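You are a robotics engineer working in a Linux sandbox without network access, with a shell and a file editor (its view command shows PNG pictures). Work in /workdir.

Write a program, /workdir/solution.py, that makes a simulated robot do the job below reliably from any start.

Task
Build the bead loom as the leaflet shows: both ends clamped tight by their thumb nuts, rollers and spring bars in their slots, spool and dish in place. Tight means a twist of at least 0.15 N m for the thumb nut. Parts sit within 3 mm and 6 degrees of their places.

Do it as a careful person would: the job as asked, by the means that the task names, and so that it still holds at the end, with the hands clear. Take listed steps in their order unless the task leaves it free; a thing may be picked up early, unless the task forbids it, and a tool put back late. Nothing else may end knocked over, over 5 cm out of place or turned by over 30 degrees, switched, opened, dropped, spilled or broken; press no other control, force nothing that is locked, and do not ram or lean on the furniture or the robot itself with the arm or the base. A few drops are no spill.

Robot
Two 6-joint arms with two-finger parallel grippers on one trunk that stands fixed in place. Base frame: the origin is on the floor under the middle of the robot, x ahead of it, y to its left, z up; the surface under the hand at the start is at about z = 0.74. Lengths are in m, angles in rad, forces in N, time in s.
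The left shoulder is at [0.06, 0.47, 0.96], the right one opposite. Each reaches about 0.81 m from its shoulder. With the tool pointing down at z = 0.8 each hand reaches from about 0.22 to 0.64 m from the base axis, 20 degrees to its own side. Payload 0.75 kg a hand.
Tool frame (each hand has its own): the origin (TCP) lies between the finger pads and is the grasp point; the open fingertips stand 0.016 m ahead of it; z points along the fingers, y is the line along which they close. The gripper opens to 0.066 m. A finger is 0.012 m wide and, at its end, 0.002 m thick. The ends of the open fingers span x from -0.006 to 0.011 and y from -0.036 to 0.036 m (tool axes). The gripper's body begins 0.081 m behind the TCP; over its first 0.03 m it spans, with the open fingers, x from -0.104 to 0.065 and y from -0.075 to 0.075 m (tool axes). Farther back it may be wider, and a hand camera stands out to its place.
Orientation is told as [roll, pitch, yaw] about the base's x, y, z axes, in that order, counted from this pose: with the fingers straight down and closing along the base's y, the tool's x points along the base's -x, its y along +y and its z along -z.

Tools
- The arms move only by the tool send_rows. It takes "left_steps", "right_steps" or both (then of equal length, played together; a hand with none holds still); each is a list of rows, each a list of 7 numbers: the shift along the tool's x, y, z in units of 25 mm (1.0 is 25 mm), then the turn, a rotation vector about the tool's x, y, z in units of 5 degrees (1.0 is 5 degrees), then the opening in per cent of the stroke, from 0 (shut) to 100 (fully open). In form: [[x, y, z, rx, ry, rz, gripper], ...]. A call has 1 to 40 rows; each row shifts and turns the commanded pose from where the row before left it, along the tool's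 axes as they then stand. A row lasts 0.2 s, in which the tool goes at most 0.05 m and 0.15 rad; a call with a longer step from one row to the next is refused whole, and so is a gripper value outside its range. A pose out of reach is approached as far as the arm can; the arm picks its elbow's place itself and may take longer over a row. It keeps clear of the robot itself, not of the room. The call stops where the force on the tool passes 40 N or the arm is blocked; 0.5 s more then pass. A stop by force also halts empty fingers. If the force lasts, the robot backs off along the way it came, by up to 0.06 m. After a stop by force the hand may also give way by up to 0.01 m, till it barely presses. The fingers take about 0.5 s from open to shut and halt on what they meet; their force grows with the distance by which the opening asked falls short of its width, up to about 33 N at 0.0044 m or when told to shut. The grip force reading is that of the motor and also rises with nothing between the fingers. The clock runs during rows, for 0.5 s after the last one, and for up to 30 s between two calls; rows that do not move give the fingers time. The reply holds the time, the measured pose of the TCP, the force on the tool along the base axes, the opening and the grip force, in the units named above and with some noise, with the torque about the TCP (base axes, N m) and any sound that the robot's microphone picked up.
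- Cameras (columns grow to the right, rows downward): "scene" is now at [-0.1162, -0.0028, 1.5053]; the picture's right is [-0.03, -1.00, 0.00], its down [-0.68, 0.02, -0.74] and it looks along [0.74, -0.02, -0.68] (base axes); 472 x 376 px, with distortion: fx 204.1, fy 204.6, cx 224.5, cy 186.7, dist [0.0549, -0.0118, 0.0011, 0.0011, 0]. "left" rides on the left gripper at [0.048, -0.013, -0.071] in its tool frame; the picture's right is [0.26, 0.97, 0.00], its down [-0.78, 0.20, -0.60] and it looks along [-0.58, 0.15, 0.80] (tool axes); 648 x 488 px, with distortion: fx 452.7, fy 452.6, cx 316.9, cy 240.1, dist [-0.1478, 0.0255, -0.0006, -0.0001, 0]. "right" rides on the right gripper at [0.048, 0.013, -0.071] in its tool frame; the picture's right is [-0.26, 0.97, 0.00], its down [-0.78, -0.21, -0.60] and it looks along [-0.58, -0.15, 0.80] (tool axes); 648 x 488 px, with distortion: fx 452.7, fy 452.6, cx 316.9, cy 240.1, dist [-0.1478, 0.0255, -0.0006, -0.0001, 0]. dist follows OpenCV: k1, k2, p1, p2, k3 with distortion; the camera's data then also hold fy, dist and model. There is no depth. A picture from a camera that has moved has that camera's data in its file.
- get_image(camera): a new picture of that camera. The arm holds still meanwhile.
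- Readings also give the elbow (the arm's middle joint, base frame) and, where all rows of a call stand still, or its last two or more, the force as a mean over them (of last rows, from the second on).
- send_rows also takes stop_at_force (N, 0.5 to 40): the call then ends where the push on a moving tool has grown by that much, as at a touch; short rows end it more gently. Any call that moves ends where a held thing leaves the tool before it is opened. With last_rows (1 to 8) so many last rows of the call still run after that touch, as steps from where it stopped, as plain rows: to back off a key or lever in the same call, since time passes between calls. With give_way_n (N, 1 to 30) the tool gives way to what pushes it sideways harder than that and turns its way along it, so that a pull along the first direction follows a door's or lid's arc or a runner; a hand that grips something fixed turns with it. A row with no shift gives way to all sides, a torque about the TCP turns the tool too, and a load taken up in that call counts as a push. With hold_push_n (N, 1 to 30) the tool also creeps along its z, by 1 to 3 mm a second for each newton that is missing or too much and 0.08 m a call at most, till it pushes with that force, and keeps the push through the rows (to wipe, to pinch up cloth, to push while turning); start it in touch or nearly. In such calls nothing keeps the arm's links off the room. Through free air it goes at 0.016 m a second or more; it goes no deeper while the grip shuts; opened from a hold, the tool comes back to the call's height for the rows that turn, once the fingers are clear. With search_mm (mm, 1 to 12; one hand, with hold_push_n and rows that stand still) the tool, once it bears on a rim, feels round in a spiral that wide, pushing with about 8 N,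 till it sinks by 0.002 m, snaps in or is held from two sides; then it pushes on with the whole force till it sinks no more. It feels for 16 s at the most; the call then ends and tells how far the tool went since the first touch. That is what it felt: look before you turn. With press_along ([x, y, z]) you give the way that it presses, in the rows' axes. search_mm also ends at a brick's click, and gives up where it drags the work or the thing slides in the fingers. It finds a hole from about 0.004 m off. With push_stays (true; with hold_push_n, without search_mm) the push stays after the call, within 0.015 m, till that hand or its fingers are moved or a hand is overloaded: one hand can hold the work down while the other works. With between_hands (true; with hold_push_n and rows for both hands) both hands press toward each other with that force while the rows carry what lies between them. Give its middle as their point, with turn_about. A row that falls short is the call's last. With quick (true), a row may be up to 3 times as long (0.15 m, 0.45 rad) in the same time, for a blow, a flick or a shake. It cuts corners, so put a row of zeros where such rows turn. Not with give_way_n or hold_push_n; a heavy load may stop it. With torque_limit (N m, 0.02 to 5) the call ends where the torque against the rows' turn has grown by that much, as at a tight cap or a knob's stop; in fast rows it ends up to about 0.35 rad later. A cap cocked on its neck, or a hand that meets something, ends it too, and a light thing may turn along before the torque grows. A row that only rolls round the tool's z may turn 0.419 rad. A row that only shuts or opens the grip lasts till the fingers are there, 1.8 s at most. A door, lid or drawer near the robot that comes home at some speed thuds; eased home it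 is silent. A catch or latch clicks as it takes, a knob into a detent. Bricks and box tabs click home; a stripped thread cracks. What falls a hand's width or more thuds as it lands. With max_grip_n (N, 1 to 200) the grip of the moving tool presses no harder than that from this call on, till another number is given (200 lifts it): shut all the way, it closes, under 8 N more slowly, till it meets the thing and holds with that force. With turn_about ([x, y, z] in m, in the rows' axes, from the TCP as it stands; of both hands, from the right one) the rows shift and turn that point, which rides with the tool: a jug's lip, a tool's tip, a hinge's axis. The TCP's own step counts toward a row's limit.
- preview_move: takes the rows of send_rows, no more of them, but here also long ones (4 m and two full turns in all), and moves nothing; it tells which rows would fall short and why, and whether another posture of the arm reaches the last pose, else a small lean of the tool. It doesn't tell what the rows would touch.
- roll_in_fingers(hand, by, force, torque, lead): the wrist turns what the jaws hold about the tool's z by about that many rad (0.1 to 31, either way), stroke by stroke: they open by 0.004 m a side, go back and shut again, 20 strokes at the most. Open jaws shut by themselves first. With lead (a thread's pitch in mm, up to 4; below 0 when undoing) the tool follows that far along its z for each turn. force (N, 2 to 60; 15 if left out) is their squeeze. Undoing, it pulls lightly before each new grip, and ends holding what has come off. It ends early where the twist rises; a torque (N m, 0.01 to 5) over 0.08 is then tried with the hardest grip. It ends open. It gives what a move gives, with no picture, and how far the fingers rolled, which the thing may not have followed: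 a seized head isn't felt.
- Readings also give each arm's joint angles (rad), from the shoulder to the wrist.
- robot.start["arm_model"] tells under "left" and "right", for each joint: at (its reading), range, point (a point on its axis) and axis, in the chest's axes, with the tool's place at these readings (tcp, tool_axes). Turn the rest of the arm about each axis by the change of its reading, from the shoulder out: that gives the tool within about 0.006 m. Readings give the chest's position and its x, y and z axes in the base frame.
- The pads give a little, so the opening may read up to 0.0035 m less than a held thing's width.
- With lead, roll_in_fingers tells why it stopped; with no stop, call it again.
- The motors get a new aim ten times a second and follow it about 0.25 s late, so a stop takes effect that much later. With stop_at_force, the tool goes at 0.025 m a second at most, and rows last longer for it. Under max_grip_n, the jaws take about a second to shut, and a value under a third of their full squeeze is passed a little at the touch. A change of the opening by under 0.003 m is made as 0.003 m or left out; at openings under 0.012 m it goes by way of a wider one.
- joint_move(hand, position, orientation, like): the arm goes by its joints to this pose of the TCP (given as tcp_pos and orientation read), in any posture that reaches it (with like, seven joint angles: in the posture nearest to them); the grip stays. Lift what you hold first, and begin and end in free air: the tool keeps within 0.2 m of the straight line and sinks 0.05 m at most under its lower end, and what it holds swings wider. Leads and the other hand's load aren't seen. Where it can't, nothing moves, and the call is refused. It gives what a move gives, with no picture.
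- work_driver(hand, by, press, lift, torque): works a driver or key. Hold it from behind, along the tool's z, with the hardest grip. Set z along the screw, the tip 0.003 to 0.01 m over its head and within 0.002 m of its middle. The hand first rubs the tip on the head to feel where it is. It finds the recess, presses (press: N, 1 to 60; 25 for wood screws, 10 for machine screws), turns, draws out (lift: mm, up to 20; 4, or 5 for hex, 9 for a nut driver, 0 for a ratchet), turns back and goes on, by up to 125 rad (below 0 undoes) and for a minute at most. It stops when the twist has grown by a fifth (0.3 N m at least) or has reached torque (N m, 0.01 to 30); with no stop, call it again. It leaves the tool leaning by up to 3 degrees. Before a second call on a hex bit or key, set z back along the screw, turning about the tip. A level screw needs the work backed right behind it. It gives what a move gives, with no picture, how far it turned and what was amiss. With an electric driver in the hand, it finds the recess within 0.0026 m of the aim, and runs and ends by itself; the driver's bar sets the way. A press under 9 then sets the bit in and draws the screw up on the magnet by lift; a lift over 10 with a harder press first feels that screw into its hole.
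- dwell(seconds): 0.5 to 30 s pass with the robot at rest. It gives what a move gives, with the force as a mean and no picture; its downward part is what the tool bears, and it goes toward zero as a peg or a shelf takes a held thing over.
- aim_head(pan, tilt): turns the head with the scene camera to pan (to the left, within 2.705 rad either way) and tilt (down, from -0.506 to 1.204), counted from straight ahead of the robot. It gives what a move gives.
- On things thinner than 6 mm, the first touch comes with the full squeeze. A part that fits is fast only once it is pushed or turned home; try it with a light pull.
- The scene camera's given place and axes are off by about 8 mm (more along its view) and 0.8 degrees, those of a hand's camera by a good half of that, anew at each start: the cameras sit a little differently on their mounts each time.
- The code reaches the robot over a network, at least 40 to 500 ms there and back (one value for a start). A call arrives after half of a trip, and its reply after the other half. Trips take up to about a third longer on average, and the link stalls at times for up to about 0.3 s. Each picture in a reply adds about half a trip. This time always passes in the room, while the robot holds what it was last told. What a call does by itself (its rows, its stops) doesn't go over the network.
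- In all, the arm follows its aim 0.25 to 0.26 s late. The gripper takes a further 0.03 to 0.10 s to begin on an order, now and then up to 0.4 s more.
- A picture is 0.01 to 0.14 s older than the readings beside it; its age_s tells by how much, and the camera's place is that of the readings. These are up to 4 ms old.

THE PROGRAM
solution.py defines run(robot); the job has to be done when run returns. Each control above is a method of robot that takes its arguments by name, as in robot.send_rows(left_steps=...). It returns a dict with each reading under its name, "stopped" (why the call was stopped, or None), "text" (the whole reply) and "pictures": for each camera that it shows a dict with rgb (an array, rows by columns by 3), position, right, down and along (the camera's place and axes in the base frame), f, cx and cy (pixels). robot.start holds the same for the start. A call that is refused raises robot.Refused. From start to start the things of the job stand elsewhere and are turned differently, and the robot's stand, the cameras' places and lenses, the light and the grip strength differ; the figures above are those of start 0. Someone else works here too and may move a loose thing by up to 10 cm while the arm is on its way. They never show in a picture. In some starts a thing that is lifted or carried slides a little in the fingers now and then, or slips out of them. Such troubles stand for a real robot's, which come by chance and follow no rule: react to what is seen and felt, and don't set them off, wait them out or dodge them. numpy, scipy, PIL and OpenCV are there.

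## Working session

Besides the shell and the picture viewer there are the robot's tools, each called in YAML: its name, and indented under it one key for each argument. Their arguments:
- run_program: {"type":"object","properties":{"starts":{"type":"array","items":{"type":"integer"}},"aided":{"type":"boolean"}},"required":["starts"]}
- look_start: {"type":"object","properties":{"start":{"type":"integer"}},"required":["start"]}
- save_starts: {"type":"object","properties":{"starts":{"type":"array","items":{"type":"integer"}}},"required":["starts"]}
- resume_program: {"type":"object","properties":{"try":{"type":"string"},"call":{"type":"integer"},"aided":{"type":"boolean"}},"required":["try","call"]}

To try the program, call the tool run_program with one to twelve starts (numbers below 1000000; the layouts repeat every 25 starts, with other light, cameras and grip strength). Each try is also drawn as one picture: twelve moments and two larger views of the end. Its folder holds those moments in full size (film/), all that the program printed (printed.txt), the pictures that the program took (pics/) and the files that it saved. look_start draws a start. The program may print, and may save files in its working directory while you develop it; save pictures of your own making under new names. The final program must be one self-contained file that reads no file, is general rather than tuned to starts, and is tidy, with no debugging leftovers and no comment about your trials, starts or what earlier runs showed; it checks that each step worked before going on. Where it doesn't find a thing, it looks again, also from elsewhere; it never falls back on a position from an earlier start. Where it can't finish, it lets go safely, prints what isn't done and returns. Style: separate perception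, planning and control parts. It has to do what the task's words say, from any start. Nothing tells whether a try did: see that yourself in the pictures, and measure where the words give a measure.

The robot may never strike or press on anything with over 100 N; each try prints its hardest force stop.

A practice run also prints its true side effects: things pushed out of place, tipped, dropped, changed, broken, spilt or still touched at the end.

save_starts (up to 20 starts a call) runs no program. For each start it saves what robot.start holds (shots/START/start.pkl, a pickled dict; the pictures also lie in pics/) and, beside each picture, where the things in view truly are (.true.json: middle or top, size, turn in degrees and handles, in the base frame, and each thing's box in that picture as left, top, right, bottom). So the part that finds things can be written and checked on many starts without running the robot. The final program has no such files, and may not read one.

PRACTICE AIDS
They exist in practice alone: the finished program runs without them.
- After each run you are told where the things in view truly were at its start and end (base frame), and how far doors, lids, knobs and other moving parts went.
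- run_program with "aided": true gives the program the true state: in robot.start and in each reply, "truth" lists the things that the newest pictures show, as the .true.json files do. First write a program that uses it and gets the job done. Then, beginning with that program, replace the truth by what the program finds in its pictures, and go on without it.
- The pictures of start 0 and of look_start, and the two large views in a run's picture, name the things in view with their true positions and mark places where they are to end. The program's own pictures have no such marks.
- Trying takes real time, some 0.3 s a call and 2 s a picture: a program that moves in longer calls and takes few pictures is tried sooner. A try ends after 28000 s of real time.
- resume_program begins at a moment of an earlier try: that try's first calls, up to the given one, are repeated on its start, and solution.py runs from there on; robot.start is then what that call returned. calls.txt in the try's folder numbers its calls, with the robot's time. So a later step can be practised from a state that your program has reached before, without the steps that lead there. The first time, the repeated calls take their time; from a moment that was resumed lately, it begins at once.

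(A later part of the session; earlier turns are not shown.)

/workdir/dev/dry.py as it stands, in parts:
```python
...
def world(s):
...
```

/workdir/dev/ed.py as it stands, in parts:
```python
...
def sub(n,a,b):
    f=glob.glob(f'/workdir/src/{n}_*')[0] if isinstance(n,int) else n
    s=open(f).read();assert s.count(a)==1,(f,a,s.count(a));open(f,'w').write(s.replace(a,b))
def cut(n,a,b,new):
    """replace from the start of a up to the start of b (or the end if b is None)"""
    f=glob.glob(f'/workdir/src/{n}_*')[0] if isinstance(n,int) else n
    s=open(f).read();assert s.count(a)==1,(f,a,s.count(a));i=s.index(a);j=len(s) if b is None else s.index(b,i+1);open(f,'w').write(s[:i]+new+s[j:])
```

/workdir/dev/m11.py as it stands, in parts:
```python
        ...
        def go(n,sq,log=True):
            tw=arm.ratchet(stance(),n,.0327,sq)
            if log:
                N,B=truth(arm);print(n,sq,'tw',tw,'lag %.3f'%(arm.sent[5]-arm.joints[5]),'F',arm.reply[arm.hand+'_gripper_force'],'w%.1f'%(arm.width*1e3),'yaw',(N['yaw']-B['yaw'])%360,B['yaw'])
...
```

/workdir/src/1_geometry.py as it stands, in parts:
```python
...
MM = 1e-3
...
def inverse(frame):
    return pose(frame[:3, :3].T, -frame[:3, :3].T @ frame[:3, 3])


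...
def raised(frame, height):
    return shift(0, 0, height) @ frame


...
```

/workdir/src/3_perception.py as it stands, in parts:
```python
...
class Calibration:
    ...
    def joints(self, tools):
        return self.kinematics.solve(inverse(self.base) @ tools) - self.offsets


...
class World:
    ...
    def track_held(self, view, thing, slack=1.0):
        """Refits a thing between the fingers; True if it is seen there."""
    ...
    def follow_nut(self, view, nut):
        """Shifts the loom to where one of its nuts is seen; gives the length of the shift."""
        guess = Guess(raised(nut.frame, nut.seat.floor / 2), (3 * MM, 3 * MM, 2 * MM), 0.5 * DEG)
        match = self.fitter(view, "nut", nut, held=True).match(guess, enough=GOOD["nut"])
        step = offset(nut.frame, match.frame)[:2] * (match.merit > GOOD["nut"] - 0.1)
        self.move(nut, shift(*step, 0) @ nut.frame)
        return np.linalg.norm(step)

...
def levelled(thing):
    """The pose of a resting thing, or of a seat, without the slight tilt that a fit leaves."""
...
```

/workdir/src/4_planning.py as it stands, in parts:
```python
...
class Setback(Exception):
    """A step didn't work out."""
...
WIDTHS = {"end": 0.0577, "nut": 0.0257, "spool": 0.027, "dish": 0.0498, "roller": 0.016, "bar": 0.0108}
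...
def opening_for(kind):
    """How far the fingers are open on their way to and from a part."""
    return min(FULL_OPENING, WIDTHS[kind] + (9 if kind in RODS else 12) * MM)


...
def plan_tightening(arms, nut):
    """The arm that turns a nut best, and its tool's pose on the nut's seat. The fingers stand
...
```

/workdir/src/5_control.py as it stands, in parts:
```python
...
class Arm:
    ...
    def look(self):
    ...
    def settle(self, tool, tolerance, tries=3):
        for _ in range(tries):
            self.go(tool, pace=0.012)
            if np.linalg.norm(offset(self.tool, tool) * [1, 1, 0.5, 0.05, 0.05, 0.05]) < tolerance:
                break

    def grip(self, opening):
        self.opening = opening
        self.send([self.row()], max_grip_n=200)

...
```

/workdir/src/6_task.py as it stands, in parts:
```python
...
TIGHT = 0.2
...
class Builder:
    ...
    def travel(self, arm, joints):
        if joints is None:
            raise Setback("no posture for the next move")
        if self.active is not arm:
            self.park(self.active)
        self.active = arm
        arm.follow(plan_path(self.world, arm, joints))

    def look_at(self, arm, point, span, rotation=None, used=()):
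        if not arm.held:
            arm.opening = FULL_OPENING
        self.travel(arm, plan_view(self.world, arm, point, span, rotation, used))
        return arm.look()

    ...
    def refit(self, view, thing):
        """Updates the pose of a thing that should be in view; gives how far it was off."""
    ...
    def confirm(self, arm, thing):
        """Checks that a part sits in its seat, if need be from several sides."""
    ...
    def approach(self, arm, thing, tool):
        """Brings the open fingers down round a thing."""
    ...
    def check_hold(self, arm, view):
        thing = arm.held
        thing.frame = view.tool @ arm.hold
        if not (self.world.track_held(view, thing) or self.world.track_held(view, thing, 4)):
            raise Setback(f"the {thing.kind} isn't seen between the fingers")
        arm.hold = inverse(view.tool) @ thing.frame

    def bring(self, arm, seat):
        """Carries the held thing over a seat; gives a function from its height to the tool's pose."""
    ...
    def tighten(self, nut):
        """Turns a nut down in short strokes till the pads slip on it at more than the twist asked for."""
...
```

```bash
cd /workdir; cat src/5_control.py; cat dev/m7.py; cat dev/mk.py; cat dev/ed.py
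```

```text
# ---------------------------------------------------------------------------------------------
# Control: one soft arm with its gripper and camera
# ---------------------------------------------------------------------------------------------

class Arm:
    """Moves by joint angles, aiming ahead of them by the sag and friction that it keeps learning."""

    REVERSAL = np.array([1.5, 4, 4, 1.5, 1.5, 1.5]) * 1e-3

    def __init__(self, robot, hand):
        self.robot, self.hand, self.kinematics = robot, hand, Kinematics(hand)
        self.side = np.sign(self.kinematics.shoulder[1])
        self.opening, self.held, self.hold = FULL_OPENING, None, None
        self.read(robot.start)
        self.view = View(robot.start["pictures"][hand])
        self.told_mount = inverse(self.kinematics.forward(self.joints)) @ self.view.told
        self.calibration = Calibration(hand, self.told_mount)
        self.tints, self.mounts = [], []
        self.heading, self.driven = np.ones(6), np.zeros(6, bool)
        self.biases = {1: np.zeros(6), -1: np.zeros(6)}
        self.aim = self.sent = self.joints

    @property
    def tool(self):
        return self.calibration.tool(self.joints)

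    def read(self, reply):
        self.reply, self.width = reply, reply[f"{self.hand}_gripper_width"]
        rotation = Rotation.from_euler("xyz", reply[f"{self.hand}_orientation"]).as_matrix() @ TOOL_DOWN
        self.joints = self.kinematics.solve(pose(rotation, reply[f"{self.hand}_tcp_pos"]))
        if self.held:
            self.held.frame = self.tool @ self.hold

    def look(self):
        view = self.view = View(self.robot.get_image(camera=self.hand)["pictures"][self.hand])
        view.hand, view.joints = self.hand, self.kinematics.solve(view.told @ inverse(self.told_mount))
        if len(self.mounts) < 3 and self.width > FULL_OPENING - MM:
            mount = find_mount(view, self.told_mount)
            if mount is not None:
                self.mounts.append(offset(self.told_mount, mount))
                self.calibration.remount(nudge(self.told_mount, np.median(self.mounts, 0)))
        view.place(self.calibration, fingers(self.width))
        if len(self.tints) < 7:
            self.tints.append(view.table_tint())
        view.tint = np.median(self.tints, 0)
        return view

    def lead(self, joints):
        """How far the aim has to be ahead of the joints for them to get there."""
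        reach = Kinematics.UPPER * np.sin(joints[1]) + Kinematics.FORE * np.sin(joints[1] + joints[2])
        sag, friction = np.array([0, -36 * reach, -9, 0, 0, 0]), np.array([2.8, 4.5 + 18 * reach, 6, 2.8, 2.8, 2.8])
        learnt = sum((1 + way * self.heading) / 2 * bias for way, bias in self.biases.items())
        return (sag + self.heading * friction) * 1e-3 + learnt

    def learn(self, goal, gain=0.5):
        error = np.clip(goal - self.joints, -0.015, 0.015)
        for way, bias in self.biases.items():
            bias += gain * error * (self.heading == way) * self.driven

    def row(self, step=np.eye(4)):
        return np.r_[step[:3, 3] / 0.025, turn_vector(step) / (5 * DEG), 100 * self.opening / FULL_OPENING].tolist()

    def rows_to(self, aims, pace):
        """Evenly paced rows along these aims."""
        aims = np.vstack([self.sent, aims])
        poses = [self.kinematics.forward(aim) for aim in aims]
        steps = np.array([offset(*pair) for pair in zip(poses, poses[1:])])
        lengths = np.max([np.linalg.norm(steps[:, :3], axis=1) / pace, np.linalg.norm(steps[:, 3:], axis=1) / 0.12,
                          np.abs(np.diff(aims, axis=0)).max(1) / 0.14], 0)
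        marks, rows, last = np.r_[0, np.cumsum(lengths + 1e-6)], [], poses[0]
        for mark in np.linspace(0, marks[-1], int(marks[-1]) + 2)[1:]:
            following = self.kinematics.forward([np.interp(mark, marks, column) for column in aims.T])
            rows.append(self.row(inverse(last) @ following))
            last = following
        self.sent = aims[-1]
        return rows

    def send(self, rows, **options):
        for first in range(0, len(rows), 40):
            self.read(self.robot.send_rows(**{f"{self.hand}_steps": rows[first:first + 40]}, **options))
            if self.reply["stopped"]:
                self.lose_track()
                raise Setback(f"the {self.hand} arm was stopped: {self.reply['stopped']}")

    def follow(self, legs, pace=0.03, gain=0.5):
        """Goes along legs, each a list of postures, with a short rest between them."""
        rows, expected = [], self.joints
        for leg in legs:
            aims, self.driven = [], np.zeros(6, bool)
            for goal in leg:
                step = goal - expected
                driven = np.abs(step) > np.where(np.sign(step) == self.heading, 4e-4, self.REVERSAL)
                self.heading = np.where(driven, np.sign(step), self.heading)
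                self.aim = np.where(driven, goal + self.lead(goal), self.aim)
                expected, self.driven = np.where(driven, goal, expected), self.driven | driven
                aims.append(self.aim)
            rows += self.rows_to(aims, pace) + [self.row()]
        self.send(rows[:-1])
        self.learn(legs[-1][-1], gain)

    def line(self, start, end):
        count = int(np.linalg.norm(offset(start, end) * [1, 1, 1, 0.2, 0.2, 0.2]) / 0.015) + 1
        postures = self.calibration.joints(np.array([between(start, end, share / count) for share in range(1, count + 1)]))
        return np.clip(postures, LOWEST - [0, 0, 0.25, 0.4, 0.15, 0.15], HIGHEST + [0, 0.014, 0.1, 0.4, 0.07, 0.15])

    def go(self, *tools, pace=0.02, gain=0.5):
        """Takes the tool through these poses in straight lines."""
        self.follow([self.line(*pair) for pair in zip((self.tool,) + tools, tools)], pace, gain)

    def settle(self, tool, tolerance, tries=3):
        for _ in range(tries):
            self.go(tool, pace=0.012)
            if np.linalg.norm(offset(self.tool, tool) * [1, 1, 0.5, 0.05, 0.05, 0.05]) < tolerance:
                break

    def grip(self, opening):
        self.opening = opening
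        self.send([self.row()], max_grip_n=200)

    def ratchet(self, tool, strokes, opening, squeeze):
        """Turns what stands between the pads clockwise; gives the twist that the last stroke met.
        The strokes shake the joints loose, so the aim makes no allowance for their friction."""
        goal = self.calibration.joints(tool @ shift(*PADS) @ spin(SWING * Z) @ shift(*-PADS))
        self.heading, self.opening = np.zeros(6), opening
        self.aim = goal + self.lead(goal)
        rows = self.rows_to([self.aim], 0.012)
        for self.opening, angle in ((opening, -SWING), (0.0, SWING)) * strokes:
            rows += [self.row(), self.row(spin(angle * Z)), self.row(spin(angle * Z)), self.row()]
        self.send(rows, max_grip_n=squeeze, turn_about=PADS.tolist())
        for bias in self.biases.values():
            bias[:5] += 0.3 * np.clip(goal - self.joints, -0.015, 0.015)[:5]
        return self.reply[f"{self.hand}_moment"][2]

    def relax(self):
        """Takes the aim back to where the arm is, so that it presses on nothing."""
        self.heading = np.zeros(6)
        self.aim = self.joints + self.lead(self.joints)
        self.send(self.rows_to([self.aim], 0.012))

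    def lose_track(self):
        """After a call that moved the aim by itself, takes it to be near the arm."""
        self.aim = self.sent = self.joints + self.lead(self.joints)

    def regain_track(self):
        """In free air, sets the aim outright."""
        self.lose_track()
        tool = self.kinematics.forward(self.aim)
        angles = Rotation.from_matrix(tool[:3, :3] @ TOOL_DOWN).as_euler("xyz")
        self.read(self.robot.joint_move(hand=self.hand, position=tool[:3, 3].tolist(), orientation=angles.tolist(),
                                        like=list(self.reply[f"{self.hand}_joint angles"])))
PATIENCE=5
_run=run;_B=Builder.__init__
def run(robot):
    robot=Spy(robot)
    if RESUME:
        b=restore(robot,*RESUME);b.robot=robot
        Builder.__init__=lambda s,r:s.__dict__.update(b.__dict__)
    try: _run(robot);say('finished',echo=True)
    except Exception: say(traceback.format_exc()[-500:],echo=True)
    dump()
"""mk.py MAIN [TRY CALL]: builds solution.py with hooks"""
import sys,glob,pickle,base64
s=''.join(open(f).read() for f in sorted(glob.glob('/workdir/src/*.py')))
if len(sys.argv)>1:
    s+=open('/workdir/dev/hooks.py').read()
    ck=None
    if len(sys.argv)>2:
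        n=int(sys.argv[3]);ck=(n,base64.b64encode(pickle.load(open(glob.glob(f'/workdir/runs/{sys.argv[2]}*')[0]+'/log.pkl','rb'))[1][n]).decode())
    s+='\nRESUME=%r\n'%(ck,)+open(sys.argv[1]).read()
open('/workdir/solution.py','w').write(s);compile(s,'solution.py','exec')
import glob
def sub(n,a,b):
    f=glob.glob(f'/workdir/src/{n}_*')[0] if isinstance(n,int) else n
    s=open(f).read();assert s.count(a)==1,(f,a,s.count(a));open(f,'w').write(s.replace(a,b))
def cut(n,a,b,new):
    """replace from the start of a up to the start of b (or the end if b is None)"""
    f=glob.glob(f'/workdir/src/{n}_*')[0] if isinstance(n,int) else n
    s=open(f).read();assert s.count(a)==1,(f,a,s.count(a));i=s.index(a);j=len(s) if b is None else s.index(b,i+1);open(f,'w').write(s[:i]+new+s[j:])
```

```bash
cd /workdir; cat src/6_task.py
```

```text
# ---------------------------------------------------------------------------------------------
# The job: looking round, the skills, and their order
# ---------------------------------------------------------------------------------------------

ORDER = ("end", "nut", "roller", "bar", "spool", "dish")
SURVEY = ((0.44, 0.03), (0.38, 0.25), (0.56, 0.15), (0.58, 0.3), (0.3, 0.15), (0.3, 0.38), (0.62, 0.03))
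STUDIES = ((0, 0.36), (0.05, 0.28), (-0.05, 0.28), (0, 0.24), (0, 0.3))
TIGHT = 0.2
PATIENCE = 14


class Builder:
    def __init__(self, robot):
        self.robot, self.world = robot, World()
        self.arms = [Arm(robot, hand) for hand in HANDS]
        self.sightings, self.searched, self.active, self.oriented = [], [], self.arms[0], False

    # Getting about

    def park(self, arm):
        tool = level(0.32, 0.38 * arm.side, 1.0, -0.3 * arm.side) @ pose(TOOL_DOWN)
        arm.follow(plan_path(self.world, arm, arm.calibration.joints(tool)))

    def travel(self, arm, joints):
        if joints is None:
            raise Setback("no posture for the next move")
        if self.active is not arm:
            self.park(self.active)
        self.active = arm
        arm.follow(plan_path(self.world, arm, joints))

    def look_at(self, arm, point, span, rotation=None, used=()):
        if not arm.held:
            arm.opening = FULL_OPENING
        self.travel(arm, plan_view(self.world, arm, point, span, rotation, used))
        return arm.look()

    def nearer_arm(self, point):
        return min(self.arms, key=lambda arm: np.linalg.norm(point - arm.kinematics.shoulder) - 0.1 * (arm is self.active))

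    # Finding things

    def study(self, arm, thing, along, span):
        """Looks at a thing from a new posture and calibrates the arm on it; True if it is seen."""
        used = [sighting.joints for sighting in self.sightings if sighting.hand == arm.hand]
        view = self.look_at(arm, carry(thing.frame, thing.shape.middle + along * X), span, used=used)
        doubt = 1 / (1 + len(used))
        fitter = self.world.fitter(view, thing.kind, thing)
        match = fitter.match(resting(levelled(thing), 0.025 * doubt, 0.07 * doubt, 14 * doubt), enough=0.8)
        if match.merit < GOOD[thing.kind] + 0.08:
            return False
        match = fitter.refine(match.frame, Guess(match.frame, 0.05, 0.3), (3, 2, 2))
        self.sightings.append(Sighting(view, match, (thing, thing.moves), TABLE))
        calibrate({each.hand: each.calibration for each in self.arms}, self.sightings)
        frame = arm.calibration.tool(view.joints) @ arm.calibration.mount @ self.sightings[-1].seen
        self.world.move(thing, level(*frame[:2, 3], TABLE, yaw_of(frame)))
        return True

    def scan(self, view):
        for kind in ("board", "rack", "end", "spool", "dish", "nut"):
            if self.world.missing(kind):
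                self.world.discover(view, kind)
        self.world.read_rack(view)

    def overlook(self, arm, spot):
        """Looks at a spot on the table from high up and from the arm's own side."""
        outward = np.subtract(spot, arm.kinematics.shoulder[:2])
        return self.look_at(arm, np.r_[spot, TABLE], 0.38, turn(np.arctan2(*outward[::-1]) * Z) @ TOOL_DOWN)

    def get_bearings(self):
        """Finds the board, calibrates both arms on it and maps the table."""
        world = self.world
        for self.active in self.arms[::-1]:
            self.active.regain_track()
            self.park(self.active)
        for arm, (x, y) in itertools.product(self.arms, SURVEY):
            if world.missing("board"):
                world.discover(self.overlook(arm, (x, y * arm.side)), "board", 14)
        if world.missing("board"):
            raise Setback("the board can't be found")
        for arm in self.arms:
            if sum(self.study(arm, world.board, along, span) for along, span in STUDIES) < 3:
                world.lose(world.board)
                raise Setback("the board isn't where it was")
            views = []
            for x, y in SURVEY[1:4]:
                views.append(self.overlook(arm, (x, y * arm.side)))
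                self.scan(views[-1])
            for thing in world.all("end") + world.all("rack"):
                if thing.frame[1, 3] * arm.side > 0:
                    for span in (0.22, 0.19):
                        self.study(arm, thing, 0, span)
            for view in views:
                view.place(arm.calibration, view.gripper)
                self.scan(view)
            world.clutter.learn(views, world.things)
        self.oriented = True

    def search(self, kind):
        """Looks for a missing thing round where it was last known, and then all over the table."""
        world = self.world
        count, last = world.missing(kind), [group[0].middle[:2] for group in world.lost if group[0].kind == kind]
        spots = [(spot, span) for span in (0.34, 0.25, 0.3) for spot in last]
        spots += [((x, y * arm.side), 0.34) for arm in self.arms for x, y in SURVEY]
        for spot, span in spots:
            point = np.r_[spot, TABLE]
            arm = self.nearer_arm(point)
            view = self.look_at(arm, point, span, used=self.searched)
            self.searched.append(arm.joints)
            self.scan(view)
            world.read_seats(view, kind)
            if world.missing(kind):
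                world.discover(view, kind)
            if world.missing(kind) < count:
                return
        raise Setback(f"a {kind} can't be found")

    def refit(self, view, thing):
        """Updates the pose of a thing that should be in view; gives how far it was off."""
        world, before = self.world, thing.frame
        if not world.track(view, thing, 3 * MM, 2 * DEG):
            if not world.track(view, thing, 12 * MM, 15 * DEG, 3):
                world.lose(thing)
                raise Setback(f"the {thing.kind} isn't where it was")
            world.track(view, thing, 5 * MM, 2 * DEG)
        return distance(before, thing.frame)

    def confirm(self, arm, thing):
        """Checks that a part sits in its seat, if need be from several sides."""
        world, views = self.world, []
        for span in (0.17, 0.2, 0.15, 0.22, 0.17):
            rotation, used = None if views else arm.tool[:3, :3], [view.joints for view in views]
            views.append(self.look_at(arm, thing.middle, span + 0.7 * thing.shape.radius, rotation, used))
            world.track(views[-1], thing.seat.host)
            if world.fit_seat(views[-1], thing.seat, thing) is not None:
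                return
        if not world.find_astray(views, thing):
            world.lose(thing)
        raise Setback(f"the {thing.kind} isn't in its place")

    # Skills

    def approach(self, arm, thing, tool):
        """Brings the open fingers down round a thing."""
        height = carry(thing.frame, thing.shape.hull)[:, 2].max() - carry(tool, (0, 0, 16 * MM))[2]
        arm.opening = opening_for(thing.kind)
        self.travel(arm, arm.calibration.joints(tool @ shift(0, 0, -height - 0.025)))
        arm.settle(tool @ shift(0, 0, -height - 0.008), 1.8 * MM)
        arm.go(tool @ shift(0, 0, -5 * MM), pace=0.012)
        arm.settle(tool, 1.6 * MM)

    def take(self, arm, thing, grip):
        """Looks at a thing from close by and closes the fingers on it."""
        def stance():
            frame = plan_stance(self.world, arm, thing, levelled(thing), grip.local)[1]
            if frame is None:
                raise Setback(f"no room to grip the {thing.kind}")
            return frame @ grip.local

        for _ in range(3):
            if self.refit(self.look_at(arm, thing.middle, 0.13 + thing.shape.radius, stance()[:3, :3]), thing) < 0.012:
                break
        tool = stance()
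        self.approach(arm, thing, tool)
        arm.grip(0.0)
        if not -4.5 * MM < arm.width - WIDTHS[thing.kind] < 2 * MM:
            raise Setback(f"the fingers missed the {thing.kind}")
        arm.hold = inverse(grip.local)
        arm.hold[:3, 3] += (inverse(arm.tool) @ tool)[:3, 3] * [1, 0, 1]

    def lift(self, arm, thing):
        arm.held, thing.seat = thing, None
        arm.go(raised(arm.tool, 0.03), pace=0.012)

    def release(self, arm, thing):
        arm.relax()
        arm.held = None
        arm.grip(opening_for(thing.kind))
        height = carry(thing.frame, thing.shape.hull)[:, 2].max() - carry(arm.tool, (0, 0, 16 * MM))[2]
        arm.go(arm.tool @ shift(0, 0, -height - 0.03), pace=0.015)

    def check_hold(self, arm, view):
        thing = arm.held
        thing.frame = view.tool @ arm.hold
        if not (self.world.track_held(view, thing) or self.world.track_held(view, thing, 4)):
            raise Setback(f"the {thing.kind} isn't seen between the fingers")
        arm.hold = inverse(view.tool) @ thing.frame

    def bring(self, arm, seat):
        """Carries the held thing over a seat; gives a function from its height to the tool's pose."""
        thing = arm.held
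        frame = plan_stance(self.world, arm, thing, seat.frame, inverse(arm.hold))[1]
        if frame is None:
            raise Setback(f"no room to put the {thing.kind} down")
        alike = inverse(seat.frame) @ frame

        def stance(height):
            return raised(levelled(seat) @ alike, height) @ inverse(arm.hold)

        if seat.host:
            self.travel(arm, plan_peek(self.world, arm, seat, stance(seat.entry + 0.04)))
            view = arm.look()
            self.check_hold(arm, view)
            self.refit(view, seat.host)
        self.travel(arm, arm.calibration.joints(stance(seat.entry + 0.03)))
        arm.go(stance(seat.entry + 0.012))
        self.check_hold(arm, arm.look())
        return stance

    def insert(self, arm, seat, stance):
        """Lowers the held thing step by step, lifting it and trying a little aside where it sticks.
        True once it is down."""
        def height():
            return arm.tool[2, 3] - stance(0)[2, 3]

        home, lowest = seat.floor + min(4 * MM, (seat.entry - seat.floor) / 2), seat.floor - 3.5 * MM
        arm.settle(stance(seat.entry + 5 * MM), 1.2 * MM, 2)
        misses, aside = 0, np.eye(4)
        for _ in range(30):
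            start = height()
            target = max(start - 9 * MM, lowest)
            arm.go(aside @ stance(target), pace=0.005, gain=0)
            arm.learn(arm.calibration.joints(aside @ stance(height())), 0.4)
            if height() < home and target == lowest:
                return True
            if height() > target + 3 * MM and (height() > seat.entry - 2.5 * MM or height() > start - 2 * MM):
                misses += 1
                if misses > 9:
                    break
                radius = 0.6 * MM * np.sqrt(misses - 1)
                aside = shift(radius * np.cos(2.4 * misses), radius * np.sin(2.4 * misses), 0)
                arm.go(aside @ stance(height() + 4 * MM), pace=0.01)
        arm.go(stance(seat.entry + 0.03), pace=0.01)
        return False

    def place(self, arm, seat):
        thing = arm.held
        if not any(self.insert(arm, seat, self.bring(arm, seat)) for _ in range(3)):
            raise Setback(f"the {thing.kind} doesn't go in")
        self.release(arm, thing)
        self.world.put(thing, seat)

    def carry_out(self, move):
        self.take(move.arm, move.thing, move.grip)
        self.lift(move.arm, move.thing)
        self.place(move.arm, move.seat)
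        if move.seat.host:
            self.confirm(move.arm, move.thing)

    def slide_board(self, arm, end, grip, goal):
        """Slides the loom over the table, held by one of its ends."""
        self.take(arm, end, grip)
        start, hold = arm.tool, inverse(arm.tool) @ self.world.board.frame
        goal = goal @ inverse(hold)
        biases = {way: bias.copy() for way, bias in arm.biases.items()}
        count = int(np.linalg.norm(offset(start, goal) * [1, 1, 1, 0.1, 0.1, 0.1]) / 0.008) + 1
        for step in range(1, count + 4):
            arm.go(between(start, goal, min(1, step / count)), pace=0.008, gain=0.8)
        arm.biases = biases
        frame = arm.tool @ hold
        self.world.move(self.world.board, level(*frame[:2, 3], TABLE, yaw_of(frame)))
        self.release(arm, end)
        self.refit(self.look_at(arm, self.world.board.middle, 0.3), self.world.board)
        self.confirm(arm, end)

    def tighten(self, nut):
        """Turns a nut down in short strokes till the pads slip on it at more than the twist asked for."""
        plan = plan_tightening(self.arms, nut)
        if plan is None:
            raise Setback("no arm reaches the nut from above")
        (arm, local), world = plan, self.world

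        def stance():
            return levelled(nut.seat) @ local

        def strokes(count, squeeze):
            twist = arm.ratchet(stance(), count, WIDTHS["nut"] + 7 * MM, squeeze)
            return twist, arm.width > WIDTHS["nut"] - 1.7 * MM

        self.refit(self.look_at(arm, nut.middle, 0.17, stance()[:3, :3]), world.board)
        self.approach(arm, nut, stance())
        for squeeze in (28,) * 7 + (34,) * 3:
            if world.follow_nut(arm.look(), nut) > 1.5 * MM:
                arm.settle(stance(), 1.6 * MM)
            twist, centred = strokes(1, squeeze)
            nut.tight = centred and twist > TIGHT
            for _ in range(4):
                if twist > 0.75 * TIGHT or not centred:
                    break
                twist, centred = strokes(3, 24)
            arm.grip(opening_for("nut"))
            if nut.tight:
                break
        arm.go(raised(stance(), 0.06))
        self.confirm(arm, nut)
        if not nut.tight:
            raise Setback("the nut doesn't get tight")

    # The order of things

    def next_job(self, kind):
        """What to do next for the parts of a kind, or None if they are out of reach."""
        world = self.world
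        for nut in world.seated("nut"):
            if not nut.tight:
                return plan_tightening(self.arms, nut) and functools.partial(self.tighten, nut)
        if not world.loose(kind):
            return functools.partial(self.search, kind)
        move = plan_move(world, self.arms, world.loose(kind), world.open_seats(kind))
        return move.arm and functools.partial(self.carry_out, move)

    def undone(self):
        return [kind for kind in ORDER if sum(kind != "nut" or thing.tight for thing in self.world.seated(kind)) < PARTS[kind]]

    def advance(self):
        """Does the next step of the leaflet, or what is needed for it."""
        if self.world.missing("board"):
            return self.search("board")
        kind = self.undone()[0]
        slide = plan_slide(self.world, self.arms, 0.9)
        job = None if slide else self.next_job(kind)
        if job:
            return job()
        slide = slide or plan_slide(self.world, self.arms, 0.05)
        if not slide:
            raise Setback(f"the {kind} or its place is out of reach")
        return self.slide_board(*slide)

    def inspect(self):
        """Looks the finished loom over, half by half."""
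        world = self.world
        for end in world.seated("end"):
            arm = self.nearer_arm(end.middle)
            view = self.look_at(arm, (2 * end.middle + world.board.middle) / 3, 0.25)
            self.refit(view, world.board)
            for thing in world.riders(world.board):
                if distance(thing.frame, end.frame) < 0.13 and world.fit_seat(view, thing.seat, thing) is None:
                    self.confirm(arm, thing)

    def recover(self):
        """Gets the working hand free and empty."""
        arm, world = next((arm for arm in self.arms if arm.held), self.active), self.world
        thing = arm.held
        if thing and arm.width < WIDTHS[thing.kind] - 6 * MM:
            world.lose(thing)
            arm.held = thing = None
        if not thing:
            arm.relax()
            arm.grip(max(arm.opening, min(FULL_OPENING, arm.width + 0.01)))
        arm.go(raised(arm.tool, max(0.0, 0.87 - arm.tool[2, 3])), pace=0.015)
        arm.regain_track()
        if thing:
            if world.missing("board"):
                self.search("board")
            self.place(arm, plan_spot(world, arm))

    def work(self):
        if not self.oriented:
            self.get_bearings()
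        while self.undone():
            self.advance()
        self.inspect()

    def let_go(self):
        """Opens a hand that found no place for its load, as low down as it can."""
        for arm in self.arms:
            if arm.held:
                gap = clearance(self.world, [(arm.held.shape, arm.held.frame)], [arm.held], 0.3)
                arm.go(raised(arm.tool, -gap), pace=0.01)
                self.release(arm, arm.held)

    def attempt(self, *steps):
        """Does these steps; False if one of them fails."""
        try:
            for step in steps:
                step()
        except (Setback, self.robot.Refused) as setback:
            print("setback:", setback)
            return False
        return True


def run(robot):
    builder = Builder(robot)
    done = builder.attempt(builder.work) or any(builder.attempt(builder.recover, builder.work) for _ in range(PATIENCE))
    if not done:
        builder.attempt(builder.recover)
        builder.attempt(builder.let_go)
        print("not done:", ", ".join(builder.undone()) or "the last check")
    for arm in builder.arms:
        builder.attempt(functools.partial(builder.park, arm))
```

```bash
cd /workdir; cat dev/hooks.py; ls runs | tail -20; nproc; ls dev
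```

```text
# ---- development hooks ----
import pickle,base64,zlib,time,traceback
np.set_printoptions(precision=2,suppress=True,linewidth=200)
LOG=[];STATE={'n':0,'t':0,'txt':[]}
def say(*a,echo=False):
    s='%d %.0fs '%(STATE['n'],STATE['t'])+' '.join(str(x) for x in a);STATE['txt'].append(s)
    if echo: print(s)
class Spy:
    def __init__(s,robot): s.__dict__['r']=robot
    def __getattr__(s,k):
        v=getattr(s.r,k)
        if not callable(v) or k=='Refused': return v
        def f(**kw):
            STATE['n']+=1;r=v(**kw);STATE['t']=r.get('t',STATE['t'])
            if k=='get_image': STATE['pic']=STATE['n']
            elif k!='send_rows' or r.get('stopped') or r.get('sound') or 'sound' in r['text']: say(k,{a:b for a,b in kw.items() if 'steps' not in a and a not in('like','position','orientation')},'stopped:',r.get('stopped'),'' if k=='joint_move' else [l for l in r['text'].split('\n') if not l.startswith(('left_','right_','chest','head','t:'))])
            return r
        return f
LOOMS={'loom'+''.join(map(str,s)):draw_loom(s) for s in[(),(0,),(1,),(0,1)]}
def kind_of(sh): return [k for k,v in {**SHAPES,**LOOMS}.items() if v is sh][0]
def wrap_(cls,name,after=None,before=None):
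    f=getattr(cls,name)
    def g(self,*a,**k):
        if before: before(self,*a,**k)
        r=f(self,*a,**k)
        if after: after(self,r,*a,**k)
        return r
    setattr(cls,name,g)
U6=np.r_[[MM]*3,[DEG]*3]
def _look(arm,v): v.no=STATE['pic'];v.width=arm.width
wrap_(Arm,'look',_look)
def _match(f,m,g,*a,**k):
    v=f.view;held=f.mask is v.covered
    LOG.append(dict(tag='fit',no=v.no,hand=v.hand,kind=kind_of(f.shape),camera=v.camera,tool=v.tool,joints=v.joints,width=v.width,tint=v.tint,guess=g.frame,spread=g.spread,axes=g.axes,frame=m.frame,merit=m.merit,held=held,blockers=[(kind_of(s),T) for s,T in f.blockers[:len(f.blockers)-held]]))
    say('  fit',v.no,kind_of(f.shape),'held'*held,'m%.2f e%.2f p%.2f s%.2f'%(m.merit,m.edges,m.paint,m.sight),g.axes.T@offset(g.frame,m.frame)/U6)
wrap_(Fitter,'match',_match)
def _follow(arm,r,legs,*a,**k):
    g=legs[-1][-1];T=arm.calibration.tool(g)
    LOG.append(dict(tag='go',n=STATE['n'],hand=arm.hand,goal=g,q=arm.joints,aim=arm.aim,heading=arm.heading,force=arm.reply[arm.hand+'_ft_force'],t=STATE['t']))
    say('  go',arm.hand[0],arm.tool[:3,3]*1e3,'err',offset(T,arm.tool)/U6,'F',arm.reply[arm.hand+'_ft_force'],'w%.1f'%(arm.width*1e3))
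wrap_(Arm,'follow',_follow)
wrap_(Arm,'grip',lambda arm,r,o:say('  grip %.1f -> %.1f'%(o*1e3,arm.width*1e3),arm.reply[arm.hand+'_gripper_force'],arm.tool[:3,3]*1e3))
wrap_(Arm,'ratchet',lambda arm,r,*a:say('  ratchet',a[1:],'twist',r,'w%.1f'%(arm.width*1e3),arm.reply[arm.hand+'_gripper_force'],arm.tool[:3,3]*1e3))
_cal=calibrate
def calibrate(c,S):
    e=_cal(c,S);say('  cal',e.round(1));return e
def _desc(x):
    if isinstance(x,(Thing,Seat)): return '%s%s'%(x.kind,(x.frame[:3,3]*1e3).round(1))
    if isinstance(x,Arm): return x.hand
    if isinstance(x,Move): return '%s %s->%s cost %.1f lean %.0f'%(x.arm.hand,_desc(x.thing),_desc(x.seat),x.cost,np.degrees(np.arcsin(x.grip.local[0,2])))
    return ''
for _n in('take','lift','release','bring','insert','slide_board','carry_out','tighten','search','inspect','recover','confirm'):
    if hasattr(Builder,_n): wrap_(Builder,_n,before=(lambda n:lambda b,*a,**k:say(n.upper(),*map(_desc,a)))(_n))
wrap_(Builder,'advance',before=lambda b:checkpoint(b))
def print(*a,_p=print):
    if a[0]=='setback:': say('SETBACK',*a[1:]);_p(STATE['txt'][-1][:110])
    else: _p(*a)
def checkpoint(b):
    def enc(o):
        if isinstance(o,Shape): return kind_of(o)
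        if isinstance(o,Spy): return 'robot'
        if isinstance(o,View): return 'view:'+o.hand
    import io;f=io.BytesIO();p=pickle.Pickler(f);p.persistent_id=lambda o:enc(o) or ('class:'+o.__name__ if isinstance(o,type) and globals().get(o.__name__) is o and o.__name__ in OWN else None);p.dump(b)
    STATE.setdefault('ck',{})[STATE['n']]=zlib.compress(f.getvalue());say('CHECKPOINT')
OWN=('Builder','Arm','World','Thing','Seat','Clutter','Calibration','Kinematics','Sighting','Grip','Move')
def restore(robot,n,data):
    import io;u=pickle.Unpickler(io.BytesIO(zlib.decompress(base64.b64decode(data))))
    u.persistent_load=lambda k:robot if k=='robot' else None if k.startswith('view:') else globals()[k[6:]] if k.startswith('class:') else {**SHAPES,**LOOMS}[k]
    STATE['n']=n;b=u.load()
    if 'patch' in globals(): patch(b)
    return b
def dump():
    open('log.txt','w').write('\n'.join(STATE['txt'])+'\n');pickle.dump((LOG,STATE.get('ck',{})),open('log.pkl','wb'))
014_start2
015_start2
016_start2
017_start2
018_start1
018_start3
018_start4
018_start5
019_start0
019_start10
019_start11
019_start15
019_start17
019_start6
019_start7
019_start8
020_start6
021_start6
022_start6
023_start0
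2
an1.py
an10.py
an11.py
an12.py
an13.py
an14.py
an15.py
an2.py
an3.py
an4.py
an5.py
an6.py
an7.py
an8.py
an9.py
base.py
dry.py
e1.py
e2.py
e3.py
e4.py
e5.py
e6.py
ed.py
fr.py
geo.py
hooks.py
kin.py
layouts.py
lib.py
m1.py
m10.py
m11.py
m2.py
m3.py
m4.py
m5.py
m6.py
m7.py
m8.py
m9.py
mk.py
mont.py
multi.py
plot.py
show.py
```

```bash
cd /workdir/dev; cat > /tmp/e.py <<'EOF'
from ed import *
cut(6,'    def tighten(self, nut):','    # The order of things','''    def tighten(self, nut):
        """Turns a nut down in short strokes, till the last few of them have met the twist asked for."""
        plan = plan_tightening(self.arms, nut)
        if plan is None:
            raise Setback("no arm reaches the nut from above")
        (arm, local), world = plan, self.world

        def stance():
            return levelled(nut.seat) @ local

        self.refit(self.look_at(arm, nut.middle, 0.17, stance()[:3, :3]), world.board)
        self.approach(arm, nut, stance())
        twists = [0.0] * 8
        for number in range(40):
            if number % 4 == 0 or arm.width < WIDTHS["nut"] - 1.7 * MM:
                arm.grip(opening_for("nut"))
                if world.follow_nut(arm.look(), nut) > 1.5 * MM:
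                    arm.settle(stance(), 1.6 * MM)
            strokes, squeeze = (1, 28) if max(twists[-2:]) > 0.8 * TIGHT else (3, 24)
            twists.append(arm.ratchet(stance(), strokes, WIDTHS["nut"] + 7 * MM, squeeze))
            nut.tight = np.mean(twists[-8:]) > TIGHT
            if nut.tight or not arm.grips("nut"):
                break
        arm.grip(opening_for("nut"))
        arm.go(raised(stance(), 0.06))
        self.confirm(arm, nut)
        if not nut.tight:
            raise Setback("the nut doesn't get tight")

''')
sub(6,'TIGHT = 0.2\n','TIGHT = 0.16\n')
sub(6,'''        if not -4.5 * MM < arm.width - WIDTHS[thing.kind] < 2 * MM:
''','''        if not arm.grips(thing.kind):
''')
sub(5,'''    def ratchet(self''','''    def grips(self, kind):
        return -4.5 * MM < self.width - WIDTHS[kind] < 2 * MM

    def ratchet(self''')
cut(6,'    def check_hold(self','    def bring(','''    def check_hold(self, arm, view):
        """Measures how the thing sits in the fingers; it may have slid down in them."""
        thing = arm.held
        for sag, slack in ((0, 1), (0, 4), (0.012, 4), (0.024, 4), (0.036, 4)):
            thing.frame = raised(view.tool @ arm.hold, -sag)
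            if self.world.track_held(view, thing, slack):
                arm.hold = inverse(view.tool) @ thing.frame
                return
        raise Setback(f"the {thing.kind} isn't seen between the fingers")

''')
sub(6,'''        self.travel(arm, arm.calibration.joints(stance(seat.entry + 0.03)))
        arm.go(stance(seat.entry + 0.012))
''','''        self.travel(arm, arm.calibration.joints(stance(seat.entry + 0.03)))
        if not seat.host:
            self.check_hold(arm, arm.look())
        arm.go(stance(seat.entry + 0.012))
''')
EOF
PYTHONPATH=. python /tmp/e.py; cd ..; python dev/mk.py dev/m7.py
```

```text
(no output)
```

run_program:
  starts: [6,7,8,10,12,13,14,16]

```text
start 6: the program ran to its end; ended at 1517 s after 792 calls; force stops 0; side effects: none; picture: runs/024_start6/film.png
truly, at the start (base frame, m): bead loom board middle [0.454, 0.058, 0.763], turned -22.0 degrees; bead loom end middle [0.472, 0.302, 0.771], turned -61.0 degrees; warp roller middle [0.637, 0.374, 0.756], turned -104.0 degrees; spring bar middle [0.628, 0.337, 0.755], turned -104.0 degrees; bead loom end middle [0.355, -0.239, 0.771], turned 12.0 degrees; warp roller middle [0.619, 0.3, 0.756], turned -104.0 degrees; spring bar middle [0.61, 0.263, 0.755], turned -104.0 degrees; bead dish middle [0.577, -0.319, 0.751], turned 16.0 degrees; warp spool middle [0.579, -0.111, 0.757], turned 101.0 degrees; thumb nut middle [0.495, -0.179, 0.747], turned 77.0 degrees; thumb nut middle [0.551, -0.202, 0.747], turned -124.0 degrees
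truly, at the end (base frame, m): bead loom board middle [0.443, 0.075, 0.763], turned 36.0 degrees; bead loom end middle [0.36, 0.015, 0.791], turned -145.0 degrees; warp roller middle [0.327, -0.01, 0.79], turned -145.0 degrees; spring bar middle [0.352, 0.009, 0.816], turned -145.0 degrees; bead loom end middle [0.526, 0.134, 0.791], turned 36.0 degrees; warp roller middle [0.56, 0.158, 0.79], turned -144.0 degrees; spring bar middle [0.534, 0.139, 0.816], turned -144.0 degrees; bead dish middle [0.458, 0.054, 0.764], turned 101.0 degrees; warp spool middle [0.422, 0.104, 0.777], turned 137.0 degrees; thumb nut middle [0.495, 0.112, 0.777], turned 169.0 degrees; thumb nut middle [0.391, 0.038, 0.777], turned -122.0 degrees; roller rest middle [0.62, 0.321, 0.752], turned -104.0 degrees
271 520s SETBACK the board isn't where it was
411 862s SETBACK the nut doesn't get tight
428 883s SETBACK the left arm was stopped: stopped in row 20 (left hand): the held thing left the tool; the co
516 1078s SETBACK the nut doesn't get tight
595 1242s SETBACK the nut doesn't get tight
792 1517s finished

start 7: the program ran to its end; ended at 1074 s after 535 calls; force stops 0; side effects: none; picture: runs/024_start7/film.png
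truly, at the start (base frame, m): bead loom board middle [0.444, 0.067, 0.763], turned -21.0 degrees; bead loom end middle [0.452, 0.323, 0.771], turned -60.0 degrees; warp roller middle [0.61, 0.343, 0.756], turned -90.0 degrees; spring bar middle [0.61, 0.305, 0.755], turned -90.0 degrees; bead loom end middle [0.405, -0.13, 0.771], turned -52.0 degrees; warp roller middle [0.61, 0.267, 0.756], turned -90.0 degrees; spring bar middle [0.61, 0.229, 0.755], turned -90.0 degrees; bead dish middle [0.606, -0.294, 0.751], turned -108.0 degrees; warp spool middle [0.567, -0.179, 0.757], turned 56.0 degrees; thumb nut middle [0.498, -0.163, 0.747], turned 46.0 degrees; thumb nut middle [0.478, -0.315, 0.747], turned 145.0 degrees; roller rest middle [0.61, 0.285, 0.752], turned -90.0 degrees
truly, at the end (base frame, m): bead loom board middle [0.416, 0.045, 0.763], turned 35.0 degrees; bead loom end middle [0.333, -0.013, 0.791], turned -146.0 degrees; warp roller middle [0.298, -0.037, 0.79], turned -146.0 degrees; spring bar middle [0.325, -0.019, 0.816], turned -146.0 degrees; bead loom end middle [0.5, 0.103, 0.791], turned 35.0 degrees; warp roller middle [0.535, 0.127, 0.79], turned -145.0 degrees; spring bar middle [0.509, 0.108, 0.816], turned -145.0 degrees; bead dish middle [0.431, 0.024, 0.764], turned -63.0 degrees; warp spool middle [0.396, 0.075, 0.777], turned 82.0 degrees; thumb nut middle [0.363, 0.009, 0.777], turned 42.0 degrees; thumb nut middle [0.469, 0.082, 0.777], turned 41.0 degrees; roller rest middle [0.609, 0.287, 0.752], turned -90.0 degrees
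535 1074s finished

start 8: the program ran to its end; ended at 979 s after 471 calls; force stops 0; side effects: none; picture: runs/024_start8/film.png
truly, at the start (base frame, m): bead loom board middle [0.403, 0.106, 0.763], turned 73.0 degrees; bead loom end middle [0.408, 0.407, 0.771], turned 113.0 degrees; warp roller middle [0.593, 0.328, 0.756], turned -90.0 degrees; spring bar middle [0.593, 0.29, 0.755], turned -90.0 degrees; bead loom end middle [0.464, -0.193, 0.771], turned 3.0 degrees; warp roller middle [0.593, 0.252, 0.756], turned -90.0 degrees; spring bar middle [0.593, 0.214, 0.755], turned -90.0 degrees; bead dish middle [0.697, -0.158, 0.751], turned 153.0 degrees; warp spool middle [0.583, 0.024, 0.757], turned 125.0 degrees; thumb nut middle [0.614, -0.149, 0.747], turned 106.0 degrees; thumb nut middle [0.573, -0.261, 0.747], turned 22.0 degrees; roller rest middle [0.593, 0.27, 0.752], turned -90.0 degrees
truly, at the end (base frame, m): bead loom board middle [0.389, 0.097, 0.763], turned 67.0 degrees; bead loom end middle [0.429, 0.191, 0.791], turned 67.0 degrees; warp roller middle [0.446, 0.229, 0.79], turned -113.0 degrees; spring bar middle [0.433, 0.2, 0.816], turned -113.0 degrees; bead loom end middle [0.349, 0.004, 0.791], turned -113.0 degrees; warp roller middle [0.332, -0.035, 0.79], turned -113.0 degrees; spring bar middle [0.344, -0.005, 0.816], turned -113.0 degrees; bead dish middle [0.413, 0.088, 0.764], turned -149.0 degrees; warp spool middle [0.356, 0.111, 0.777], turned -8.0 degrees; thumb nut middle [0.414, 0.156, 0.777], turned -15.0 degrees; thumb nut middle [0.364, 0.039, 0.777], turned 7.0 degrees; roller rest middle [0.593, 0.271, 0.752], turned -90.0 degrees; loom peg middle [0.469, -0.688, 0.776], turned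 -90.0 degrees; loom peg middle [0.513, -0.688, 0.776], turned -90.0 degrees; loom peg middle [0.469, -0.732, 0.776], turned -90.0 degrees
176 392s SETBACK the nut doesn't get tight
471 979s finished

start 10: the program ran to its end; ended at 1240 s after 611 calls; force stops 0; side effects: none; picture: runs/024_start10/film.png
truly, at the start (base frame, m): bead loom board middle [0.47, 0.079, 0.763], turned -168.0 degrees; bead loom end middle [0.489, 0.318, 0.771], turned 176.0 degrees; warp roller middle [0.619, 0.389, 0.756], turned -100.0 degrees; spring bar middle [0.613, 0.352, 0.755], turned -100.0 degrees; bead loom end middle [0.365, -0.283, 0.771], turned -121.0 degrees; warp roller middle [0.606, 0.314, 0.756], turned -100.0 degrees; spring bar middle [0.6, 0.277, 0.755], turned -100.0 degrees; bead dish middle [0.531, -0.222, 0.751], turned 53.0 degrees; warp spool middle [0.634, -0.207, 0.757], turned -23.0 degrees; thumb nut middle [0.502, -0.05, 0.747], turned -62.0 degrees; thumb nut middle [0.495, -0.299, 0.747], turned 55.0 degrees
truly, at the end (base frame, m): bead loom board middle [0.409, 0.09, 0.763], turned -146.0 degrees; bead loom end middle [0.325, 0.033, 0.791], turned -146.0 degrees; warp roller middle [0.528, 0.171, 0.79], turned -146.0 degrees; spring bar middle [0.317, 0.027, 0.816], turned -146.0 degrees; bead loom end middle [0.494, 0.148, 0.791], turned 34.0 degrees; warp roller middle [0.291, 0.009, 0.79], turned -146.0 degrees; spring bar middle [0.502, 0.153, 0.816], turned -146.0 degrees; bead dish middle [0.395, 0.111, 0.764], turned 67.0 degrees; warp spool middle [0.43, 0.061, 0.777], turned 11.0 degrees; thumb nut middle [0.462, 0.126, 0.777], turned -10.0 degrees; thumb nut middle [0.357, 0.054, 0.777],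 turned 60.0 degrees; roller rest middle [0.61, 0.332, 0.752], turned -100.0 degrees
337 785s SETBACK the nut doesn't get tight
527 1086s SETBACK the board isn't where it was
554 1139s SETBACK the board isn't where it was
611 1239s finished

start 12: the program ran to its end; ended at 933 s after 525 calls; force stops 0; side effects: none; picture: runs/024_start12/film.png
truly, at the start (base frame, m): bead loom board middle [0.518, 0.057, 0.763], turned -10.0 degrees; bead loom end middle [0.369, 0.263, 0.771], turned 29.0 degrees; warp roller middle [0.587, 0.358, 0.756], turned -115.0 degrees; spring bar middle [0.57, 0.324, 0.755], turned -115.0 degrees; bead loom end middle [0.431, -0.241, 0.771], turned -99.0 degrees; warp roller middle [0.554, 0.289, 0.756], turned -115.0 degrees; spring bar middle [0.538, 0.255, 0.755], turned -115.0 degrees; bead dish middle [0.562, -0.182, 0.751], turned -4.0 degrees; warp spool middle [0.609, -0.246, 0.757], turned -71.0 degrees; thumb nut middle [0.642, -0.115, 0.747], turned 11.0 degrees; thumb nut middle [0.544, -0.324, 0.747], turned 83.0 degrees; roller rest middle [0.562, 0.306, 0.752], turned -115.0 degrees
truly, at the end (base frame, m): bead loom board middle [0.416, 0.041, 0.763], turned 37.0 degrees; bead loom end middle [0.498, 0.102, 0.791], turned 37.0 degrees; warp roller middle [0.532, 0.127, 0.79], turned -143.0 degrees; spring bar middle [0.506, 0.108, 0.816], turned -143.0 degrees; bead loom end middle [0.335, -0.02, 0.791], turned -144.0 degrees; warp roller middle [0.301, -0.045, 0.79], turned -144.0 degrees; spring bar middle [0.327, -0.026, 0.816], turned -144.0 degrees; bead dish middle [0.432, 0.021, 0.764], turned 22.0 degrees; warp spool middle [0.395, 0.07, 0.777], turned -44.0 degrees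; thumb nut middle [0.467, 0.079, 0.777], turned -83.0 degrees; thumb nut middle [0.365, 0.003, 0.777], turned 79.0 degrees; roller rest middle [0.565, 0.305, 0.752], turned -116.0 degrees
63 136s SETBACK the left arm was stopped: stopped in row 4 (left hand): the held thing left the tool; the comm
191 296s SETBACK the fingers missed the nut
197 303s SETBACK the nut isn't where it was
525 932s finished

start 13: the program ran to its end; ended at 1038 s after 530 calls; force stops 0; side effects: none; picture: runs/024_start13/film.png
truly, at the start (base frame, m): bead loom board middle [0.355, 0.073, 0.763], turned -51.0 degrees; bead loom end middle [0.512, 0.32, 0.771], turned 89.0 degrees; warp roller middle [0.615, 0.309, 0.756], turned -92.0 degrees; spring bar middle [0.614, 0.271, 0.755], turned -92.0 degrees; bead loom end middle [0.336, -0.295, 0.771], turned -59.0 degrees; warp roller middle [0.612, 0.233, 0.756], turned -92.0 degrees; spring bar middle [0.61, 0.195, 0.755], turned -92.0 degrees; bead dish middle [0.696, -0.276, 0.751], turned -152.0 degrees; warp spool middle [0.544, -0.145, 0.757], turned -119.0 degrees; thumb nut middle [0.566, -0.224, 0.747], turned -94.0 degrees; thumb nut middle [0.46, -0.355, 0.747], turned -19.0 degrees; roller rest middle [0.613, 0.251, 0.752], turned -92.0 degrees
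truly, at the end (base frame, m): bead loom board middle [0.327, 0.117, 0.763], turned -82.0 degrees; bead loom end middle [0.312, 0.218, 0.791], turned 99.0 degrees; warp roller middle [0.306, 0.259, 0.79], turned 99.0 degrees; spring bar middle [0.392, 0.208, 0.756], turned -130.0 degrees; bead loom end middle [0.342, 0.016, 0.791], turned -82.0 degrees; warp roller middle [0.348, -0.026, 0.79], turned -82.0 degrees; spring bar middle [0.311, 0.227, 0.816], turned -81.0 degrees; bead dish middle [0.696, -0.276, 0.751], turned -152.0 degrees; warp spool middle [0.544, -0.145, 0.757], turned -119.0 degrees; thumb nut middle [0.317, 0.18, 0.777], turned -148.0 degrees; thumb nut middle [0.336, 0.053, 0.777], turned 14.0 degrees; roller rest middle [0.614, 0.259, 0.752], turned -89.0 degrees
354 775s SETBACK the roller isn't in its place
417 876s SETBACK the bar isn't in its place
430 900s SETBACK the fingers missed the bar
443 918s SETBACK the fingers missed the bar
520 1025s SETBACK the bar or its place is out of reach
524 1029s SETBACK the bar or its place is out of reach
not done: bar, spool, dish
530 1038s finished

start 14: the program ran to its end; ended at 896 s after 462 calls; force stops 0; side effects: none; picture: runs/024_start14/film.png
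truly, at the start (base frame, m): bead loom board middle [0.433, -0.026, 0.763], turned 16.0 degrees; bead loom end middle [0.329, 0.218, 0.771], turned 167.0 degrees; warp roller middle [0.538, 0.282, 0.756], turned -69.0 degrees; spring bar middle [0.551, 0.247, 0.755], turned -69.0 degrees; bead loom end middle [0.336, -0.225, 0.771], turned -114.0 degrees; warp roller middle [0.565, 0.211, 0.756], turned -69.0 degrees; spring bar middle [0.578, 0.176, 0.755], turned -69.0 degrees; bead dish middle [0.601, -0.3, 0.751], turned 117.0 degrees; warp spool middle [0.656, -0.19, 0.757], turned 106.0 degrees; thumb nut middle [0.554, -0.179, 0.747], turned -95.0 degrees; thumb nut middle [0.434, -0.316, 0.747], turned -160.0 degrees; roller rest middle [0.558, 0.229, 0.752], turned -69.0 degrees
truly, at the end (base frame, m): bead loom board middle [0.395, 0.033, 0.763], turned 36.0 degrees; bead loom end middle [0.478, 0.094, 0.791], turned 36.0 degrees; warp roller middle [0.279, -0.051, 0.79], turned -144.0 degrees; spring bar middle [0.305, -0.032, 0.816], turned 36.0 degrees; bead loom end middle [0.313, -0.026, 0.791], turned -144.0 degrees; warp roller middle [0.513, 0.118, 0.79], turned -144.0 degrees; spring bar middle [0.487, 0.099, 0.816], turned -144.0 degrees; bead dish middle [0.411, 0.013, 0.764], turned 165.0 degrees; warp spool middle [0.374, 0.063, 0.777], turned 152.0 degrees; thumb nut middle [0.447, 0.071, 0.777], turned -110.0 degrees; thumb nut middle [0.344, -0.004, 0.777], turned -170.0 degrees; roller rest middle [0.563, 0.223, 0.752], turned -70.0 degrees
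462 896s finished

start 16: the program ran to its end; ended at 980 s after 457 calls; force stops 0; side effects: none; picture: runs/024_start16/film.png
truly, at the start (base frame, m): bead loom board middle [0.412, 0.02, 0.763], turned 26.0 degrees; bead loom end middle [0.35, 0.323, 0.771], turned -131.0 degrees; warp roller middle [0.543, 0.359, 0.756], turned -86.0 degrees; spring bar middle [0.546, 0.321, 0.755], turned -86.0 degrees; bead loom end middle [0.328, -0.332, 0.771], turned 42.0 degrees; warp roller middle [0.548, 0.283, 0.756], turned -86.0 degrees; spring bar middle [0.551, 0.246, 0.755], turned -86.0 degrees; bead dish middle [0.666, -0.268, 0.751], turned 90.0 degrees; warp spool middle [0.649, -0.107, 0.757], turned -45.0 degrees; thumb nut middle [0.448, -0.185, 0.747], turned -84.0 degrees; thumb nut middle [0.607, -0.26, 0.747], turned 132.0 degrees; roller rest middle [0.547, 0.302, 0.752], turned -86.0 degrees
truly, at the end (base frame, m): bead loom board middle [0.397, 0.054, 0.763], turned 37.0 degrees; bead loom end middle [0.316, -0.008, 0.791], turned -142.0 degrees; warp roller middle [0.512, 0.141, 0.79], turned -143.0 degrees; spring bar middle [0.486, 0.122, 0.816], turned -143.0 degrees; bead loom end middle [0.478, 0.116, 0.791], turned 37.0 degrees; warp roller middle [0.283, -0.034, 0.79], turned -142.0 degrees; spring bar middle [0.309, -0.015, 0.816], turned -142.0 degrees; bead dish middle [0.413, 0.033, 0.764], turned 137.0 degrees; warp spool middle [0.375, 0.082, 0.777], turned -57.0 degrees; thumb nut middle [0.346, 0.015, 0.777], turned -123.0 degrees; thumb nut middle [0.448, 0.093, 0.777], turned 117.0 degrees; roller rest middle [0.55, 0.303, 0.752], turned -87.0 degrees
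457 980s finished
```

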